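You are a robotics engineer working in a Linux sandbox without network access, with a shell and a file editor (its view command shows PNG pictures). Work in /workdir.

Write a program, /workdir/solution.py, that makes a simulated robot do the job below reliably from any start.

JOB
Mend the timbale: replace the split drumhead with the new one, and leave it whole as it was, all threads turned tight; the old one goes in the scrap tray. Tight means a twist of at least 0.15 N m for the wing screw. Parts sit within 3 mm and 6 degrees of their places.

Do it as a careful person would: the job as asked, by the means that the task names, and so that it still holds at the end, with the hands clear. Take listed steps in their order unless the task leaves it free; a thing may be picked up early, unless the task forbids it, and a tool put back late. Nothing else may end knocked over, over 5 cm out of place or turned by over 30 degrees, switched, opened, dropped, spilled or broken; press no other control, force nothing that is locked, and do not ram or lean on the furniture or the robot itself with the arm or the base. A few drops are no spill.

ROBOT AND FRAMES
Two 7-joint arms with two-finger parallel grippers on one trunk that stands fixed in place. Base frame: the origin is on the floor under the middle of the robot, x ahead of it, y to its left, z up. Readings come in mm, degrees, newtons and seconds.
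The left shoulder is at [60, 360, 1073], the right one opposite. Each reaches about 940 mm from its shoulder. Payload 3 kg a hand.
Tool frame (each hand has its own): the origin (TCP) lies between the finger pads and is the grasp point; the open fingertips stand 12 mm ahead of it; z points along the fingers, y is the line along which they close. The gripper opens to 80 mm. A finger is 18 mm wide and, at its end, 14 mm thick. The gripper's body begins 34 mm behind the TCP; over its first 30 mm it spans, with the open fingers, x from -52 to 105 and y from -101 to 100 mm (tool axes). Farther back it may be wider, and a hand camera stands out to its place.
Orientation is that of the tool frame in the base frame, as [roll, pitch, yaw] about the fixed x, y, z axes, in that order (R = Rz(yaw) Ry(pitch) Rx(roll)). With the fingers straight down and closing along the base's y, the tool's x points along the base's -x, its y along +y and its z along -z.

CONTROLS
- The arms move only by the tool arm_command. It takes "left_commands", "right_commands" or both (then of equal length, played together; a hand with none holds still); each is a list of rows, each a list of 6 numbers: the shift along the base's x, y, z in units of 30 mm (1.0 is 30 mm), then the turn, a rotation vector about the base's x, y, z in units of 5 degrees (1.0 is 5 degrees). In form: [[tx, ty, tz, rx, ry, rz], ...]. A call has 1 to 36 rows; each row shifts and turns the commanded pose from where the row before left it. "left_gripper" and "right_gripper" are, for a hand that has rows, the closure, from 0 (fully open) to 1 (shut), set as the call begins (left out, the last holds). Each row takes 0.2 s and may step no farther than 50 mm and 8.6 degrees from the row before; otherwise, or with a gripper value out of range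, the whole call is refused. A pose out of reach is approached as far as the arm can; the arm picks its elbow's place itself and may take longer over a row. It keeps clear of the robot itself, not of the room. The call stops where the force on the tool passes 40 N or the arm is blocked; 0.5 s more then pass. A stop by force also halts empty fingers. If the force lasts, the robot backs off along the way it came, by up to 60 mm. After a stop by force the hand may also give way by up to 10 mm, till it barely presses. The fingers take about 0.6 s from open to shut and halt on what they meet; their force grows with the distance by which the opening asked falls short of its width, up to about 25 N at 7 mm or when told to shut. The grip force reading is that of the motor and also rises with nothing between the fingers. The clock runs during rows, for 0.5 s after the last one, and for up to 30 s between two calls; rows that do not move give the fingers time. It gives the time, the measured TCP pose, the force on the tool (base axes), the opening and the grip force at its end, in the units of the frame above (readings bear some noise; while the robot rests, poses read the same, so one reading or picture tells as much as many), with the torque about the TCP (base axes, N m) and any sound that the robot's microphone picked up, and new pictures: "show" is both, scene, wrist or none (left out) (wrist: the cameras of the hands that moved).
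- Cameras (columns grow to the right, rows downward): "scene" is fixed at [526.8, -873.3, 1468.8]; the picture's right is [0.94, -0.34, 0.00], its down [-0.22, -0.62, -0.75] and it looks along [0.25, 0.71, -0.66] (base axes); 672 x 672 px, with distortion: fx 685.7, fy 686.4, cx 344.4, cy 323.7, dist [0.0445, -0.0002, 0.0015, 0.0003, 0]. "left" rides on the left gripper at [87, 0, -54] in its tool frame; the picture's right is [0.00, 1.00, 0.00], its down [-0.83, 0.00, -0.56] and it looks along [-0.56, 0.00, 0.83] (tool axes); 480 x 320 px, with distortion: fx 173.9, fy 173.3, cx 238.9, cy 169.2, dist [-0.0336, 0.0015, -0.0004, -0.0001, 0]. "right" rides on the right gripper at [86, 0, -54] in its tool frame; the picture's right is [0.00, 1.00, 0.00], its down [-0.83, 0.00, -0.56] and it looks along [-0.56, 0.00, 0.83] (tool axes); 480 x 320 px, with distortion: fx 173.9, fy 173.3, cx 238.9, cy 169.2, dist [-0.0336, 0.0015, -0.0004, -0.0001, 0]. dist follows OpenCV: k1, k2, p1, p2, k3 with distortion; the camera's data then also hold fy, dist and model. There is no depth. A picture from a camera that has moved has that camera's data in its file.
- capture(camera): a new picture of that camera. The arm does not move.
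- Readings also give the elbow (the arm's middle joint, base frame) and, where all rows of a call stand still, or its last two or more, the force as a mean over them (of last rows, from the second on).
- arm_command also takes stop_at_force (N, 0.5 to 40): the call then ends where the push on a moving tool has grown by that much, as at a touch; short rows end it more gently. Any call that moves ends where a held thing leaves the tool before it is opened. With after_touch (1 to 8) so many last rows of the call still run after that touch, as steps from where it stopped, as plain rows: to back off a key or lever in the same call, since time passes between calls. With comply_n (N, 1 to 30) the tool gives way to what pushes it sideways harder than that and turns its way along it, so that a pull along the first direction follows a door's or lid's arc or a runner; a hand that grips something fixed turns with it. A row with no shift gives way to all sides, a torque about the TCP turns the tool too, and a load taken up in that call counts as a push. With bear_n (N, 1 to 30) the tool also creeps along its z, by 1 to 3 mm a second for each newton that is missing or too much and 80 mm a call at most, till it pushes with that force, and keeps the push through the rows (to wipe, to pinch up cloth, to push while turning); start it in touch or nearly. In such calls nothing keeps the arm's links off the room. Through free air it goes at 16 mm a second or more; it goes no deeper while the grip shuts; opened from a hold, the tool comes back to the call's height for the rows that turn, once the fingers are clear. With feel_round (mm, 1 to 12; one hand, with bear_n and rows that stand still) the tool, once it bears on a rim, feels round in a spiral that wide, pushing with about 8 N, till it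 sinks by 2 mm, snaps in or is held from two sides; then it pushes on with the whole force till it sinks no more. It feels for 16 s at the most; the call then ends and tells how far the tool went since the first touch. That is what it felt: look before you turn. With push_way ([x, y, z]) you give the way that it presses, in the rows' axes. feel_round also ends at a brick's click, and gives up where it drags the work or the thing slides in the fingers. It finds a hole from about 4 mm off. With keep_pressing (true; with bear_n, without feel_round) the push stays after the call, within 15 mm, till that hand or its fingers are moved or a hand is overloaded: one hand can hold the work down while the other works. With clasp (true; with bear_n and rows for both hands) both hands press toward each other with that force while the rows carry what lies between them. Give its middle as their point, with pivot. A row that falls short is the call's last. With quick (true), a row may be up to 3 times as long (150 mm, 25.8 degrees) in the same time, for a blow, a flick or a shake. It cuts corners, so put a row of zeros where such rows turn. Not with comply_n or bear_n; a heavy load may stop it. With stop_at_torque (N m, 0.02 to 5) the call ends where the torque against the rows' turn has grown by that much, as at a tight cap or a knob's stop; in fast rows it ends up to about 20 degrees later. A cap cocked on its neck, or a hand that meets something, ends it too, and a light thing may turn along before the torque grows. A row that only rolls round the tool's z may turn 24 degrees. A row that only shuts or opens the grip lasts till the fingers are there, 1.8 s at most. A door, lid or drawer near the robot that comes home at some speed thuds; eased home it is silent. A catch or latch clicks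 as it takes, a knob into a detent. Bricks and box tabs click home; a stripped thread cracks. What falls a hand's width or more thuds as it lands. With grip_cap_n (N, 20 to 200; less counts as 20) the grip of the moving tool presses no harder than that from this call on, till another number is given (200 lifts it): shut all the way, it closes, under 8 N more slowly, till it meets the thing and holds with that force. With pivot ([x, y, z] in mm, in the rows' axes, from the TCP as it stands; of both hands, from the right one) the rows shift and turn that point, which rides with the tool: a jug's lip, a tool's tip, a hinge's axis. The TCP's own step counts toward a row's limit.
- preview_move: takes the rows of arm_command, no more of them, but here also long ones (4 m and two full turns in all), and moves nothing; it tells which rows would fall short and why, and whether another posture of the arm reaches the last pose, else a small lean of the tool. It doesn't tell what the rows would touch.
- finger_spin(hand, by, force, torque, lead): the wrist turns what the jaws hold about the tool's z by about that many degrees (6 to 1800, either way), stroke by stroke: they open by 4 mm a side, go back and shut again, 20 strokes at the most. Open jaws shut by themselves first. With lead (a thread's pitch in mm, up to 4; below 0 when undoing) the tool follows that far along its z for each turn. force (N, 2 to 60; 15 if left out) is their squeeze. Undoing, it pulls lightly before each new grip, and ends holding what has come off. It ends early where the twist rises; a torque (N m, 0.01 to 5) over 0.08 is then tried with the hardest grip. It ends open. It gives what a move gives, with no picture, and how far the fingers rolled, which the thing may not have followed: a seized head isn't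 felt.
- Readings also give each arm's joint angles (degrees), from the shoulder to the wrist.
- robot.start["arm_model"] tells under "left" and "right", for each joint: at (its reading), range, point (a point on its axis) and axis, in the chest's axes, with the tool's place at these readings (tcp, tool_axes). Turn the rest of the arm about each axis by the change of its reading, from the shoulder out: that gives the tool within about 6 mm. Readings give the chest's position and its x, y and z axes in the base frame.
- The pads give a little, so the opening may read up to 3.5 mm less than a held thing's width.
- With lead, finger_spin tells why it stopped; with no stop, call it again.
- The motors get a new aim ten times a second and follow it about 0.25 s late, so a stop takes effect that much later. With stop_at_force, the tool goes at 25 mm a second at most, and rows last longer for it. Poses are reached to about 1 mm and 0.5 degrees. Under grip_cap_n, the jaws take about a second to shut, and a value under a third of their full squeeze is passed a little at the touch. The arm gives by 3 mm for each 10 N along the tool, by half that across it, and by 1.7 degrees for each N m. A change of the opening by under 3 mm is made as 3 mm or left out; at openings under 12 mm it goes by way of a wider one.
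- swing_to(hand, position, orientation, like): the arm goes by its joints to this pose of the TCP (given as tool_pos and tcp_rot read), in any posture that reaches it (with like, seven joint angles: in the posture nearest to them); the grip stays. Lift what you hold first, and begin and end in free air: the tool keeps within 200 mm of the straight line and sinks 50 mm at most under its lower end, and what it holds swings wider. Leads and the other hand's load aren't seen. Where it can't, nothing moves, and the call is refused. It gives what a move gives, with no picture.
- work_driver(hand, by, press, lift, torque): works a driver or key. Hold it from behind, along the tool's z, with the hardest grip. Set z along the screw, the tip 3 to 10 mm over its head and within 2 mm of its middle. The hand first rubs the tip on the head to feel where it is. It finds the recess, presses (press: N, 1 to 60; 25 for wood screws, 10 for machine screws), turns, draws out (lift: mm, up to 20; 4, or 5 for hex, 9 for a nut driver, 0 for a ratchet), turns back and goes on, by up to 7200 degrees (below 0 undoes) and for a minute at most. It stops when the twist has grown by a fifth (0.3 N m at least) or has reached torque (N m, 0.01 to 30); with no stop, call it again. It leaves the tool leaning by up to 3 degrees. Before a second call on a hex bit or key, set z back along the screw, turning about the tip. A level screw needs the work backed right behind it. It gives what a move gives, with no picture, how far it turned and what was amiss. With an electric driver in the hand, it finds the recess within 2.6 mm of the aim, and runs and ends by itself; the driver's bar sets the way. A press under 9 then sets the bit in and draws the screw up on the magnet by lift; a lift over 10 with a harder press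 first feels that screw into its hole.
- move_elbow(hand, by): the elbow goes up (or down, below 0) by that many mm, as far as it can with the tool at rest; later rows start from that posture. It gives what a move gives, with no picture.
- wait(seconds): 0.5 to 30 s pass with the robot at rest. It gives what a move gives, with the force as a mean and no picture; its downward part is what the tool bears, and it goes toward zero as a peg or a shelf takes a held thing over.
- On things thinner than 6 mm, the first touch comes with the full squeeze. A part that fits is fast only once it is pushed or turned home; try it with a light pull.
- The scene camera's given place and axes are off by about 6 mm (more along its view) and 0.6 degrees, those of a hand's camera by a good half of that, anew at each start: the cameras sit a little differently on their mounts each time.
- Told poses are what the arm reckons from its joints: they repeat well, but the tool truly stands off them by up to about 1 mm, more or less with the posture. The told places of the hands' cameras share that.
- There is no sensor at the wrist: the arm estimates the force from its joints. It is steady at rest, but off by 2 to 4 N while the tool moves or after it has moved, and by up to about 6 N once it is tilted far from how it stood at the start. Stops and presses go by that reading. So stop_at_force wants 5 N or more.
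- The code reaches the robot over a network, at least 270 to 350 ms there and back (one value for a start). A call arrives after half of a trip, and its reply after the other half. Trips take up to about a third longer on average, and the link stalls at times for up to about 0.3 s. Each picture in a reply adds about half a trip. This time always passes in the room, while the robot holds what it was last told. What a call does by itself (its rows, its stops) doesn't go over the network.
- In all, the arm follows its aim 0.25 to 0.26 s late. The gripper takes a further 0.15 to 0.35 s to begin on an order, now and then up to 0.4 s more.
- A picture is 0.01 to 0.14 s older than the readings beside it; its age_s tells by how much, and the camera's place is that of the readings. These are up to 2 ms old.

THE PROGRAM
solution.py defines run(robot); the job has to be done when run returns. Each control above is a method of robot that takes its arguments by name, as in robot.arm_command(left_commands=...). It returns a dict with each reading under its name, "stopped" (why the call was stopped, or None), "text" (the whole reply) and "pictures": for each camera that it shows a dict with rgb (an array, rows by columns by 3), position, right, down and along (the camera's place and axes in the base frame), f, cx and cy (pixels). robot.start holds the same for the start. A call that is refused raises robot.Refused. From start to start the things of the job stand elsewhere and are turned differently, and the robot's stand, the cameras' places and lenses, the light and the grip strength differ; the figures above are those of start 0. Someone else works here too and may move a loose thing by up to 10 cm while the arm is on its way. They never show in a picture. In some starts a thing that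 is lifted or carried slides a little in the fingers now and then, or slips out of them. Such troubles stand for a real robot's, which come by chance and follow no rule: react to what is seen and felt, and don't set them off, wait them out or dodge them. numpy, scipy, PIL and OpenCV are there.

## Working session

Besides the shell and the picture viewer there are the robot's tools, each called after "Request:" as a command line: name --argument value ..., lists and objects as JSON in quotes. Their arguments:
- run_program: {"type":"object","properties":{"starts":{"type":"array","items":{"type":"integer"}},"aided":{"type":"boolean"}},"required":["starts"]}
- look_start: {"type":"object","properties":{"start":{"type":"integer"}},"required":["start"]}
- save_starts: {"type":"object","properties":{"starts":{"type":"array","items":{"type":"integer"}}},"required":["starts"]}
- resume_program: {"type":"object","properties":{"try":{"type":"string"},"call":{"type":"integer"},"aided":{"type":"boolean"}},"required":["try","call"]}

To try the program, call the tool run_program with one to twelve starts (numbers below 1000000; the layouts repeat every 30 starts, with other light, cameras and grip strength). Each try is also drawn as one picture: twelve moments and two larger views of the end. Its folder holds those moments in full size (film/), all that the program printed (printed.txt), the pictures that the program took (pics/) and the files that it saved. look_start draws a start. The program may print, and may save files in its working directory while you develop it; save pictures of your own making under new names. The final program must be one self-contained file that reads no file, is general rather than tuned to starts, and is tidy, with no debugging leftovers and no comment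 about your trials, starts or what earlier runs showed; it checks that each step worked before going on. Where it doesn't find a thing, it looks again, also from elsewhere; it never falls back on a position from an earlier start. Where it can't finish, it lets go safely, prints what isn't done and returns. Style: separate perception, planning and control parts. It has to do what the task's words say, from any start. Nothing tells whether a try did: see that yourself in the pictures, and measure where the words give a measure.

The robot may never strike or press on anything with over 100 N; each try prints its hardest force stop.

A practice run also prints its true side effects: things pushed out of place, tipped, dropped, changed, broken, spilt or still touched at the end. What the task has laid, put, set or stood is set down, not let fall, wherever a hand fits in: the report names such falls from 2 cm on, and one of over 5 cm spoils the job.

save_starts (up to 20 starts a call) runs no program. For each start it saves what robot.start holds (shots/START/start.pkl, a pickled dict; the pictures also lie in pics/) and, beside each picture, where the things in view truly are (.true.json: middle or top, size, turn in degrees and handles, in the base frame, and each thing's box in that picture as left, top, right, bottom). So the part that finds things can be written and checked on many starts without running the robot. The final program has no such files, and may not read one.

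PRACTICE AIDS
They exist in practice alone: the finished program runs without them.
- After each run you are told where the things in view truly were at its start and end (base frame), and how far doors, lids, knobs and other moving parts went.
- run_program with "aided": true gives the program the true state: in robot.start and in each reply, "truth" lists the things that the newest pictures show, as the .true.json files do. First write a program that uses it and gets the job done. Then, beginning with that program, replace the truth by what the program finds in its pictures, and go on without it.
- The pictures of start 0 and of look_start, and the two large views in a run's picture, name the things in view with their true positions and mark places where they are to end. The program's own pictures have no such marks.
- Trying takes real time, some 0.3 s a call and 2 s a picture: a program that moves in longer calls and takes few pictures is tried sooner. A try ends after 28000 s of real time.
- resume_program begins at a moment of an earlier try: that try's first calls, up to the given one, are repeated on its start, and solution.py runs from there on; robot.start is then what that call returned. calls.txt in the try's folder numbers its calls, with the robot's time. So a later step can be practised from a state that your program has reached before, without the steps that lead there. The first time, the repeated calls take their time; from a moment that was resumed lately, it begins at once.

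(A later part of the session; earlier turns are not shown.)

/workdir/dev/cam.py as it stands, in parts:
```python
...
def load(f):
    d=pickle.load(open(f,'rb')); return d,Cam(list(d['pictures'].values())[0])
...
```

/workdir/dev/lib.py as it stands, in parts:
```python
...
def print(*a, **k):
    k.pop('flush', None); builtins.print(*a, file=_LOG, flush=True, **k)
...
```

```bash
cd /workdir; ls runs/008_start0 | head -80; for r in 011 012 013 014 015; do echo == $r; cut -c1-220 runs/${r}_start0/log.txt | head -24; done
```

```text
calls.txt
film
film.png
h2.pkl
h3.pkl
h4.pkl
off-1-1.pkl
off-11.pkl
off1-1.pkl
off11.pkl
pics
printed.txt
s.pkl
s1.pkl
solution.py
== 011
    drum hoop [714.0, -130.0, 911.0] yaw -89.0 tilt 6 [889.0, 932.0]
    split drumhead [713.0, -129.0, 835.0] yaw -91.0 tilt 0 [830.0, 841.0]
<over> t=618.8 o=3.2 g=24.5 intool=[ -1. -81.  14.] tilt=5 yaw=-89.0 c=[652.0, 155.0, 816.0] 
    wing screw [722.0, 87.0, 811.0] yaw -14.0 tilt 5 [773.0, 850.0]
    wing screw [720.0, 226.0, 816.0] yaw -21.0 tilt 5 [777.0, 855.0]
    wing screw [580.0, 224.0, 804.0] yaw -33.0 tilt 5 [766.0, 843.0]
    wing screw [583.0, 83.0, 800.0] yaw -46.0 tilt 5 [762.0, 838.0]
[down] t=622.7 p=[649.7, 235.8, 803.2] r=[-179.7, -0.2, -180.0] F=[-0.1, 1.9, -0.9] Tz=0.04 o=3.2 q7=13.2 q3=2.7 stopped in row 11 (left hand): the force on the tool changed
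<downp> t=622.7 o=3.2 g=24.7 intool=[ -0. -82.  12.] tilt=5 yaw=-89.0 c=[650.0, 154.0, 792.0] 
    drum hoop [651.0, 154.0, 790.0] yaw -89.0 tilt 0 [779.0, 801.0]
    wing screw [721.0, 86.0, 787.0] yaw -14.0 tilt 3 [748.0, 825.0]
    wing screw [719.0, 226.0, 786.0] yaw -21.0 tilt 4 [748.0, 825.0]
    wing screw [579.0, 223.0, 781.0] yaw -33.0 tilt 0 [744.0, 819.0]
    wing screw [582.0, 82.0, 781.0] yaw -46.0 tilt 0 [744.0, 819.0]
    split drumhead [713.0, -129.0, 835.0] yaw -91.0 tilt 0 [830.0, 841.0]
    timbale shell [711.0, -129.0, 794.0] yaw -91.0 tilt 0 [749.0, 839.0]
swing right [-25.  38.  21.  99.  66.  75. -42.] 0.0 [-24.9, 37.8, 20.9, 99.0, 65.5, 75.2, -41.8] 641.4
<opre> t=642.9 o=79.6 g=0.0 intool=[ -0.  -5. 104.] tilt=0 yaw=-91.0 c=[713.0, -129.0, 835.0] 
[in] t=645.6 p=[710.0, -209.5, 865.6] r=[104.7, 0.0, 177.6] F=[-1.8, -0.7, 0.5] Tz=-0.42 o=79.6 q7=-48.1 q3=21.8 
<oup> t=647.4 o=79.6 g=0.2 intool=[  1. -18.  88.] tilt=4 yaw=-91.0 c=[712.0, -128.0, 840.0] 
<oshut> t=649.6 o=6.0 g=24.6 intool=[-0. -0. 90.] tilt=17 yaw=-91.0 c=[713.0, -121.0, 856.0] 
<olift> t=652.5 o=6.0 g=24.5 intool=[ 0. -1. 91.] tilt=17 yaw=-91.0 c=[713.0, -117.0, 907.0] 
<oabove> t=657.3 o=6.0 g=24.5 intool=[-1. -1. 91.] tilt=32 yaw=-134.0 c=[831.0, -444.0, 817.0] 
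<otouch> t=659.9 o=6.0 g=25.0 intool=[ 1.  0. 91.] tilt=31 yaw=-134.0 c=[831.0, -443.0, 801.0] 
== 012
<nabove> t=695.2 o=6.4 g=24.5 intool=[ 1. -4. 93.] tilt=13 yaw=-115.0 c=[708.0, -136.0, 867.0] 
<nhook> t=697.4 o=6.4 g=25.1 intool=[ 0. -4. 93.] tilt=13 yaw=-115.0 c=[708.0, -137.0, 851.0] 
[hook] t=697.4 p=[739.2, -51.2, 870.2] r=[-104.2, -0.2, 160.1] F=[-0.5, -0.5, -1.9] Tz=0.06 o=6.4 q7=-25.5 q3=26.5 
<nback> t=699.7 o=6.4 g=24.7 intool=[ 0. -5. 93.] tilt=13 yaw=-116.0 c=[709.0, -131.0, 851.0] 
[back] t=699.7 p=[741.2, -45.2, 869.5] r=[-104.2, 0.2, 159.6] F=[-1.8, -0.8, -1.9] Tz=0.23 o=6.4 q7=-25.6 q3=26.4 
    timbale shell [711.0, -129.0, 794.0] yaw -91.0 tilt 0 [749.0, 839.0]
<nopen> t=702.5 o=80.0 g=0.0 intool=[-0. 11. 96.] tilt=0 yaw=-115.0 c=[710.0, -130.0, 835.0] 
<ndone> t=708.2 o=80.0 g=0.1 intool=[  1. 103. 149.] tilt=0 yaw=-115.0 c=[710.0, -130.0, 835.0] 
swing left [38. 62. -0. 37.  0. 81. 38.] 0.0 [38.2, 62.9, -0.7, 35.7, 0.6, 81.6, 38.0] 711.2
    timbale shell [711.0, -129.0, 794.0] yaw -91.0 tilt 0 [749.0, 839.0]
    new drumhead [710.0, -130.0, 835.0] yaw -115.0 tilt 0 [830.0, 841.0]
[probe] t=723.7 p=[706.8, -125.1, 852.9] r=[-179.5, 0.2, -179.8] F=[-0.6, 0.5, 0.6] Tz=-0.05 o=0.0 q7=37.1 q3=1.1 stopped in row 4 (left hand): the force on the tool changed 
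    drum hoop [651.0, 154.0, 790.0] yaw -89.0 tilt 0 [779.0, 801.0]
    wing screw [721.0, 86.0, 787.0] yaw -14.0 tilt 3 [748.0, 825.0]
    wing screw [719.0, 226.0, 786.0] yaw -22.0 tilt 4 [748.0, 825.0]
    wing screw [579.0, 223.0, 781.0] yaw -33.0 tilt 0 [744.0, 819.0]
    wing screw [582.0, 82.0, 781.0] yaw -46.0 tilt 0 [744.0, 819.0]
<hup> t=737.6 o=3.2 g=24.9 intool=[ -0. -81.  14.] tilt=1 yaw=-89.0 c=[651.0, 154.0, 927.0] 
<habove> t=743.0 o=3.2 g=25.0 intool=[ -0. -81.  13.] tilt=1 yaw=-91.0 c=[710.0, -130.0, 863.0] 
    wing screw [778.0, -201.0, 855.0] yaw -15.0 tilt 1 [817.0, 892.0]
    wing screw [780.0, -61.0, 856.0] yaw -23.0 tilt 1 [819.0, 894.0]
    wing screw [640.0, -58.0, 856.0] yaw -35.0 tilt 1 [818.0, 893.0]
    wing screw [638.0, -199.0, 854.0] yaw -48.0 tilt 1 [816.0, 892.0]
<hnear> t=746.1 o=3.2 g=24.5 intool=[ -0. -81.  13.] tilt=1 yaw=-91.0 c=[710.0, -130.0, 848.0] 
== 013
swing right [ 21.  23.  -0. 104.  -0.  53.  21.] 0.0 [19.1, 22.9, 2.2, 104.1, -1.2, 53.2, 22.0] 761.1
<0look> t=763.8 p=[759.9, -200.9, 939.9] yaw=60 F=[-0.1, 1.1, 1.0] Tz=-0.25 o=80.0 | [735.0, 95.0] [750.0, 823.0] y-24.0 t42  
<0at> t=769.7 p=[780.3, -200.5, 873.4] yaw=-24 F=[0.7, -0.3, 1.0] Tz=-0.11 o=36.4 | [735.0, 95.0] [750.0, 823.0] y-24.0 t42  
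<loose> t=772.0 p=[780.3, -200.5, 873.4] yaw=-24 F=[0.9, -0.5, 0.8] Tz=-0.13 o=8.8 | [735.0, 95.0] [750.0, 823.0] y-24.0 t42  
<looseturn> t=773.7 p=[780.3, -200.4, 873.4] yaw=-25 F=[0.4, -0.1, 0.9] Tz=-0.04 o=8.8 | [735.0, 95.0] [750.0, 823.0] y-24.0 t42  
<0s0> t=782.3 p=[780.1, -200.8, 872.6] yaw=-25 F=[0.6, 0.8, 1.3] Tz=-0.14 o=0.0 | [735.0, 95.0] [750.0, 823.0] y-24.0 t42  
<0s1> t=790.6 p=[779.1, -200.1, 870.9] yaw=-25 F=[0.8, 0.6, 0.8] Tz=0.0 o=0.0 | [735.0, 95.0] [750.0, 823.0] y-24.0 t42  
<0s2> t=799.0 p=[780.6, -199.8, 871.8] yaw=-26 F=[0.1, 0.5, -0.6] Tz=-0.24 o=0.0 | [735.0, 95.0] [750.0, 823.0] y-24.0 t42  
<0s3> t=807.3 p=[778.7, -200.6, 871.2] yaw=-26 F=[-0.5, 1.0, 0.2] Tz=-0.15 o=0.0 | [735.0, 95.0] [750.0, 823.0] y-24.0 t42  
<0s4> t=815.6 p=[780.9, -200.4, 870.2] yaw=-25 F=[-0.8, 0.7, 0.7] Tz=-0.2 o=0.0 | [735.0, 95.0] [750.0, 823.0] y-24.0 t42  
<0s5> t=824.3 p=[779.3, -200.7, 870.5] yaw=-26 F=[-0.8, 1.0, -0.4] Tz=-0.13 o=0.0 | [735.0, 95.0] [750.0, 823.0] y-24.0 t42  
<0s6> t=832.6 p=[780.2, -199.1, 870.1] yaw=-26 F=[-0.2, 0.3, -0.3] Tz=-0.18 o=0.0 | [735.0, 95.0] [750.0, 823.0] y-24.0 t42  
<0s7> t=841.5 p=[779.3, -200.4, 869.3] yaw=-25 F=[0.0, 0.3, 0.4] Tz=0.0 o=0.0 | [735.0, 95.0] [750.0, 823.0] y-24.0 t42  
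<0s8> t=850.0 p=[780.0, -200.9, 869.0] yaw=-25 F=[0.1, -0.1, -1.0] Tz=-0.27 o=0.0 | [735.0, 95.0] [750.0, 823.0] y-24.0 t42  
<0s9> t=858.7 p=[779.4, -200.2, 868.2] yaw=-26 F=[0.5, 1.3, 0.3] Tz=-0.05 o=0.0 | [735.0, 95.0] [750.0, 823.0] y-24.0 t42  
<0s10> t=867.0 p=[779.7, -200.6, 868.7] yaw=-26 F=[0.1, 0.6, 1.1] Tz=-0.23 o=0.0 | [735.0, 95.0] [750.0, 823.0] y-24.0 t42  
<0g11> t=873.0 p=[780.0, -199.5, 868.1] yaw=155 F=[-0.5, 0.4, 0.4] Tz=0.0 o=0.0 | [735.0, 95.0] [750.0, 823.0] y-24.0 t42  
<0s11> t=879.1 p=[780.5, -199.2, 868.5] yaw=-26 F=[0.2, 0.9, 0.9] Tz=-0.07 o=0.0 | [735.0, 95.0] [750.0, 823.0] y-24.0 t42  
<0g12> t=884.9 p=[778.9, -201.1, 867.7] yaw=155 F=[-0.6, 1.0, 0.1] Tz=-0.27 o=0.0 | [735.0, 95.0] [750.0, 823.0] y-24.0 t42  
<0s12> t=887.5 p=[778.6, -201.0, 867.8] yaw=118 F=[-0.9, 1.4, 0.0] Tz=-0.15 o=0.0 | [735.0, 95.0] [750.0, 823.0] y-24.0 t42 stopped in row 6 (right hand): the torque grew by the amount asked; the commanded pose is  
<wait> t=890.0 p=[778.6, -201.4, 867.9] yaw=118 F=[-0.8, 1.1, -0.2] Tz=-0.14 o=0.0 | [735.0, 95.0] [750.0, 823.0] y-24.0 t42  
<open> t=892.4 p=[778.6, -201.4, 867.9] yaw=118 F=[-0.8, 1.1, -0.1] Tz=-0.13 o=38.0 | [735.0, 95.0] [750.0, 823.0] y-24.0 t42  
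<1look> t=897.1 p=[619.3, -198.9, 939.0] yaw=60 F=[-0.1, 0.3, 0.1] Tz=-0.04 o=80.0 | [597.0, 72.0] [748.0, 825.0] y-35.0 t43  
<1at> t=903.3 p=[639.5, -197.3, 872.9] yaw=145 F=[0.4, 0.1, 1.4] Tz=-0.13 o=36.0 | [597.0, 72.0] [748.0, 825.0] y-35.0 t43  
== 014
[begin] t=725.6 p=[706.8, -126.6, 886.0] r=[-179.6, 0.5, -179.8] F=[-2.3, 1.9, -2.1] Tz=-0.14 o=80.0 q7=37.2 q3=0.3 
0 [651. 154. 790.] -89.0 0
<a0> t=736.0 o=3.2 g=25.4 intool=[  0. -82.  11.] tilt=1 yaw=-90.0 c=[650.0, 153.0, 819.0] 
<b0> t=744.4 o=3.2 g=24.7 intool=[  0. -82.  11.] tilt=1 yaw=-90.0 c=[651.0, 154.0, 929.0] 
1 [650. 155. 790.] -90.0 0
<a1> t=762.7 o=3.2 g=25.5 intool=[  0. -81.  12.] tilt=1 yaw=-90.0 c=[650.0, 155.0, 818.0] 
<b1> t=771.3 o=3.2 g=25.2 intool=[  0. -81.  14.] tilt=2 yaw=-90.0 c=[649.0, 154.0, 927.0] 
2 [649. 155. 790.] -90.0 0
<a2> t=789.8 o=3.2 g=25.0 intool=[  1. -82.  12.] tilt=1 yaw=-92.0 c=[648.0, 155.0, 818.0] 
<b2> t=798.3 o=3.2 g=25.3 intool=[  2. -81.  12.] tilt=1 yaw=-92.0 c=[648.0, 155.0, 929.0] 
3 [648. 155. 790.] -92.0 0
<a3> t=816.7 o=3.2 g=25.2 intool=[  2. -81.  13.] tilt=2 yaw=-94.0 c=[646.0, 155.0, 816.0] 
<b3> t=825.2 o=3.2 g=25.4 intool=[  3. -81.  13.] tilt=2 yaw=-94.0 c=[645.0, 155.0, 927.0] 
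4 [648. 155. 790.] -94.0 0
<a4> t=844.0 o=2.8 g=24.9 intool=[  3. -81.  11.] tilt=1 yaw=-97.0 c=[644.0, 155.0, 819.0] 
<b4> t=852.7 o=2.8 g=24.6 intool=[  3. -81.  11.] tilt=1 yaw=-96.0 c=[645.0, 155.0, 929.0] 
5 [647. 155. 790.] -96.0 0
<a5> t=871.2 o=2.4 g=25.2 intool=[  5. -81.  11.] tilt=1 yaw=-99.0 c=[642.0, 155.0, 818.0] 
<b5> t=879.8 o=2.4 g=25.1 intool=[  4. -80.  11.] tilt=1 yaw=-99.0 c=[642.0, 155.0, 929.0] 
6 [646. 156. 790.] -99.0 0
<a6> t=898.8 o=2.0 g=24.9 intool=[  1. -81.  12.] tilt=1 yaw=-99.0 c=[645.0, 156.0, 818.0] 
<b6> t=907.3 o=2.0 g=24.9 intool=[  1. -81.  12.] tilt=1 yaw=-99.0 c=[646.0, 156.0, 928.0] 
7 [649. 156. 790.] -99.0 0
<a7> t=925.7 o=2.0 g=24.9 intool=[  1. -81.  11.] tilt=1 yaw=-99.0 c=[649.0, 157.0, 819.0] 
== 015
<hup> t=737.9 o=2.0 g=24.8 intool=[  0. -81.  13.] tilt=2 yaw=-89.0 c=[651.0, 154.0, 927.0] 
<hdown> t=746.3 o=2.0 g=25.0 intool=[ -1. -81.  12.] tilt=1 yaw=-91.0 c=[712.0, -130.0, 845.0] 
swing right [20. 29. -0. 97. -0. 54. 20.] 0.0 [18.7, 28.5, 1.5, 97.5, -0.9, 54.1, 20.6] 758.6
    drum hoop [711.0, -130.0, 843.0] yaw -91.0 tilt 0 [832.0, 853.0]
    wing screw [780.0, -200.0, 839.0] yaw -17.0 tilt 0 [802.0, 877.0]
    wing screw [781.0, -60.0, 839.0] yaw -25.0 tilt 0 [802.0, 877.0]
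    wing screw [641.0, -58.0, 840.0] yaw -38.0 tilt 0 [802.0, 877.0]
    wing screw [640.0, -198.0, 840.0] yaw -48.0 tilt 0 [802.0, 877.0]
<0look> p=[760.5, -199.2, 939.9] yaw=60 Fz=1.1 Tz=-0.11 o=80.0 | [780.0, -200.0] [802.0, 877.0] y-17.0 t0  []
<0at> p=[779.6, -199.4, 872.6] yaw=-17 Fz=1.0 Tz=-0.04 o=35.6 | [780.0, -200.0] [802.0, 877.0] y-17.0 t0  []
<firm> p=[779.8, -199.3, 873.1] yaw=-17 Fz=1.1 Tz=-0.04 o=6.4 | [780.0, -200.0] [802.0, 877.0] y-17.0 t0  []
<firmturn> p=[779.8, -199.3, 873.1] yaw=-25 Fz=1.5 Tz=-0.06 o=6.4 | [780.0, -200.0] [802.0, 877.0] y-25.0 t0  []
<0s0> p=[780.0, -200.3, 873.3] yaw=-25 Fz=2.9 Tz=-0.39 o=5.6 | [780.0, -200.0] [801.0, 876.0] y155.0 t0  []
<0s1> p=[779.8, -200.7, 870.7] yaw=-25 Fz=0.1 Tz=-0.06 o=6.4 | [780.0, -201.0] [801.0, 876.0] y-24.0 t0  []
<0s2> p=[780.2, -201.0, 871.7] yaw=-25 Fz=0.9 Tz=-0.32 o=6.4 | [780.0, -201.0] [801.0, 876.0] y157.0 t0  []
<0s3> p=[780.4, -201.7, 871.2] yaw=-25 Fz=1.4 Tz=-0.16 o=6.4 | [780.0, -202.0] [800.0, 875.0] y-23.0 t0  []
<0s4> p=[780.4, -202.6, 870.8] yaw=-25 Fz=0.5 Tz=-0.26 o=6.4 | [778.0, -202.0] [800.0, 875.0] y156.0 t0  []
<0s5> p=[779.7, -200.6, 870.1] yaw=-25 Fz=0.5 Tz=-0.08 o=6.4 | [776.0, -199.0] [800.0, 875.0] y-23.0 t0  []
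<0s6> p=[778.6, -197.0, 869.6] yaw=-25 Fz=0.2 Tz=-0.09 o=6.4 | [778.0, -197.0] [799.0, 874.0] y157.0 t0  []
<0s7> p=[777.7, -197.5, 869.6] yaw=-25 Fz=1.1 Tz=-0.17 o=6.4 | [779.0, -198.0] [799.0, 874.0] y-23.0 t0  []
<0s8> p=[779.2, -198.1, 870.1] yaw=-25 Fz=2.2 Tz=-0.19 o=5.6 | [782.0, -199.0] [798.0, 873.0] y155.0 t0  []
<0s9> p=[779.8, -201.5, 868.0] yaw=-25 Fz=3.4 Tz=-0.1 o=6.4 | [781.0, -202.0] [798.0, 873.0] y-25.0 t0  []
<0s10> p=[780.5, -201.8, 868.1] yaw=-25 Fz=1.3 Tz=-0.2 o=6.4 | [781.0, -202.0] [797.0, 872.0] y156.0 t0  []
<0g11> p=[780.4, -200.6, 867.9] yaw=155 Fz=0.8 Tz=-0.1 o=6.4 | [782.0, -202.0] [797.0, 872.0] y156.0 t0  []
```

```bash
cd /workdir; cut -c1-200 runs/011_start0/log.txt | tail -n +25 | head -30; tail -5 runs/016_start0/calls.txt | cut -c1-300; ls runs/016_start0/pics | head -4; cat runs/016_start0/pics/$(ls runs/016_start0/pics | grep json | head -1); df -h /workdir | tail -1; python3 - <<'E'
import pickle
d=pickle.load(open('/workdir/runs/016_start0/x.pkl','rb')); print([k for k in d]); print({k:(v if k!='rgb' else v.shape) for k,v in d['pictures']['right'].items()}); print(d['truth'][0])
E
```

```text
<olow> t=664.1 o=80.0 g=0.0 intool=[ 1. -2. 97.] tilt=0 yaw=-134.0 c=[827.0, -447.0, 758.0] 
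[low] t=664.1 p=[772.3, -503.0, 815.3] r=[125.0, -0.1, 135.0] F=[-1.8, 0.7, 1.6] Tz=-0.64 o=80.0 q7=-38.3 q3=10.0 
<odone> t=667.9 o=80.0 g=0.0 intool=[  1. -61. 187.] tilt=0 yaw=-134.0 c=[827.0, -447.0, 758.0] 
swing right [20. 27. -0. 97. -0. 56. 20.] 0.0 [20.8, 27.5, -0.9, 96.9, 0.2, 55.6, 19.9] 671.3
    timbale shell [711.0, -129.0, 794.0] yaw -91.0 tilt 0 [749.0, 839.0]
swing left [-13.  52.  12.  71.  52.  70. -26.] 0.0 [-14.1, 52.3, 12.9, 71.0, 51.2, 69.0, -25.5] 679.1
<npre> t=680.5 o=80.0 g=0.2 intool=[  0. -23.  94.] tilt=0 yaw=-90.0 c=[825.0, 190.0, 784.0] 
[in] t=683.1 p=[819.6, 255.3, 813.4] r=[-122.8, -0.2, -175.0] F=[-1.0, 1.1, -1.9] Tz=0.09 o=80.0 q7=-29.4 q3=14.1 
<nup> t=685.2 o=80.0 g=0.1 intool=[ 1. 15. 90.] tilt=5 yaw=-90.0 c=[825.0, 188.0, 792.0] 
<nshut> t=687.8 o=6.4 g=25.1 intool=[ 0. -4. 93.] tilt=18 yaw=-90.0 c=[826.0, 179.0, 808.0] 
<nlift> t=690.5 o=6.4 g=25.2 intool=[ 0. -3. 93.] tilt=13 yaw=-90.0 c=[826.0, 177.0, 916.0] 
depth 2.7388732054200915
<nabove> t=695.2 o=6.4 g=25.0 intool=[ 1. -3. 93.] tilt=13 yaw=-96.0 c=[709.0, -136.0, 869.0] 
<nhook> t=697.3 o=6.4 g=24.7 intool=[-0. -3. 93.] tilt=14 yaw=-96.0 c=[710.0, -136.0, 865.0] 
<nopen> t=699.4 o=40.4 g=0.2 intool=[-0. 11. 95.] tilt=12 yaw=-96.0 c=[710.0, -134.0, 851.0] 
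<nlow> t=702.7 o=40.4 g=0.0 intool=[  1. -11.  92.] tilt=3 yaw=-95.0 c=[710.0, -132.0, 839.0] 
[low] t=702.7 p=[711.3, -41.5, 859.3] r=[-109.5, -0.1, -180.0] F=[-1.0, -0.5, -2.1] Tz=0.13 o=40.4 q7=-39.5 q3=29.6 
<ndone> t=706.3 o=40.4 g=0.0 intool=[  2. -26. 115.] tilt=3 yaw=-95.0 c=[710.0, -132.0, 839.0] 
swing left [38. 62. -0. 38.  0. 80. 38.] 0.0 [39.6, 62.1, -4.6, 37.3, 3.8, 80.6, 36.9] 711.1
    timbale shell [711.0, -129.0, 794.0] yaw -91.0 tilt 0 [749.0, 839.0]
    new drumhead [710.0, -132.0, 839.0] yaw -95.0 tilt 3 [828.0, 850.0]
108 272.0 s arm_command
109 272.4 s capture
110 274.0 s arm_command
111 274.4 s capture
112 275.8 s arm_command
000_left.json
000_left.png
000_right.json
000_right.png
{"position": [458.3, 161.0, 1173.4], "right": [0.0011, 1.0, 0.0001], "down": [0.8268, -0.0009, 0.5625], "along": [0.5625, -0.0005, -0.8268], "f": 173.9, "cx": 238.9, "cy": 169.2, "fy": 173.3, "dist": [-0.0336, 0.0015, -0.0004, -0.0001, 0], "model": "radial", "age_s": 0.035}/dev/vda        252G  2.3G   79G   3% /
['stopped', 'text', 'time', 'left_tool_pos', 'left_tcp_rot', 'left_wrist_force', 'left_torque', 'left_opening', 'left_gripper_force', 'left_joint angles', 'left_elbow', 'right_tool_pos', 'right_tcp_rot', 'right_wrist_force', 'right_torque', 'right_opening', 'right_gripper_force', 'right_joint angles', 'right_elbow', 'chest position', 'chest axes', 'truth', 'pictures', "left joints allow a turn about the tool's z of", "right joints allow a turn about the tool's z of", 'left_mean force', 'right_mean force', 'taken', 'stopped in row 14 (right hand)']
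{'position': array([ 597.9, -274.2,  920.5]), 'right': array([-0.8748,  0.4845,  0.002 ]), 'down': array([0.4015, 0.7228, 0.5624]), 'along': array([ 0.2711,  0.4928, -0.8269]), 'f': 173.9, 'cx': 238.9, 'cy': 169.2, 'fy': 173.3, 'dist': array([-0.0336,  0.0015, -0.0004, -0.0001,  0.    ]), 'model': 'radial', 'age_s': 0.051, 'rgb': (320, 480, 3)}
{'name': 'new drumhead', 'centre': [825.0, 190.0, 784.0], 'size': [168.0, 168.0, 11.0], 'yaw': -90.0, 'tilt': 0, 'foot_top_z': [779.0, 790.0]}
```

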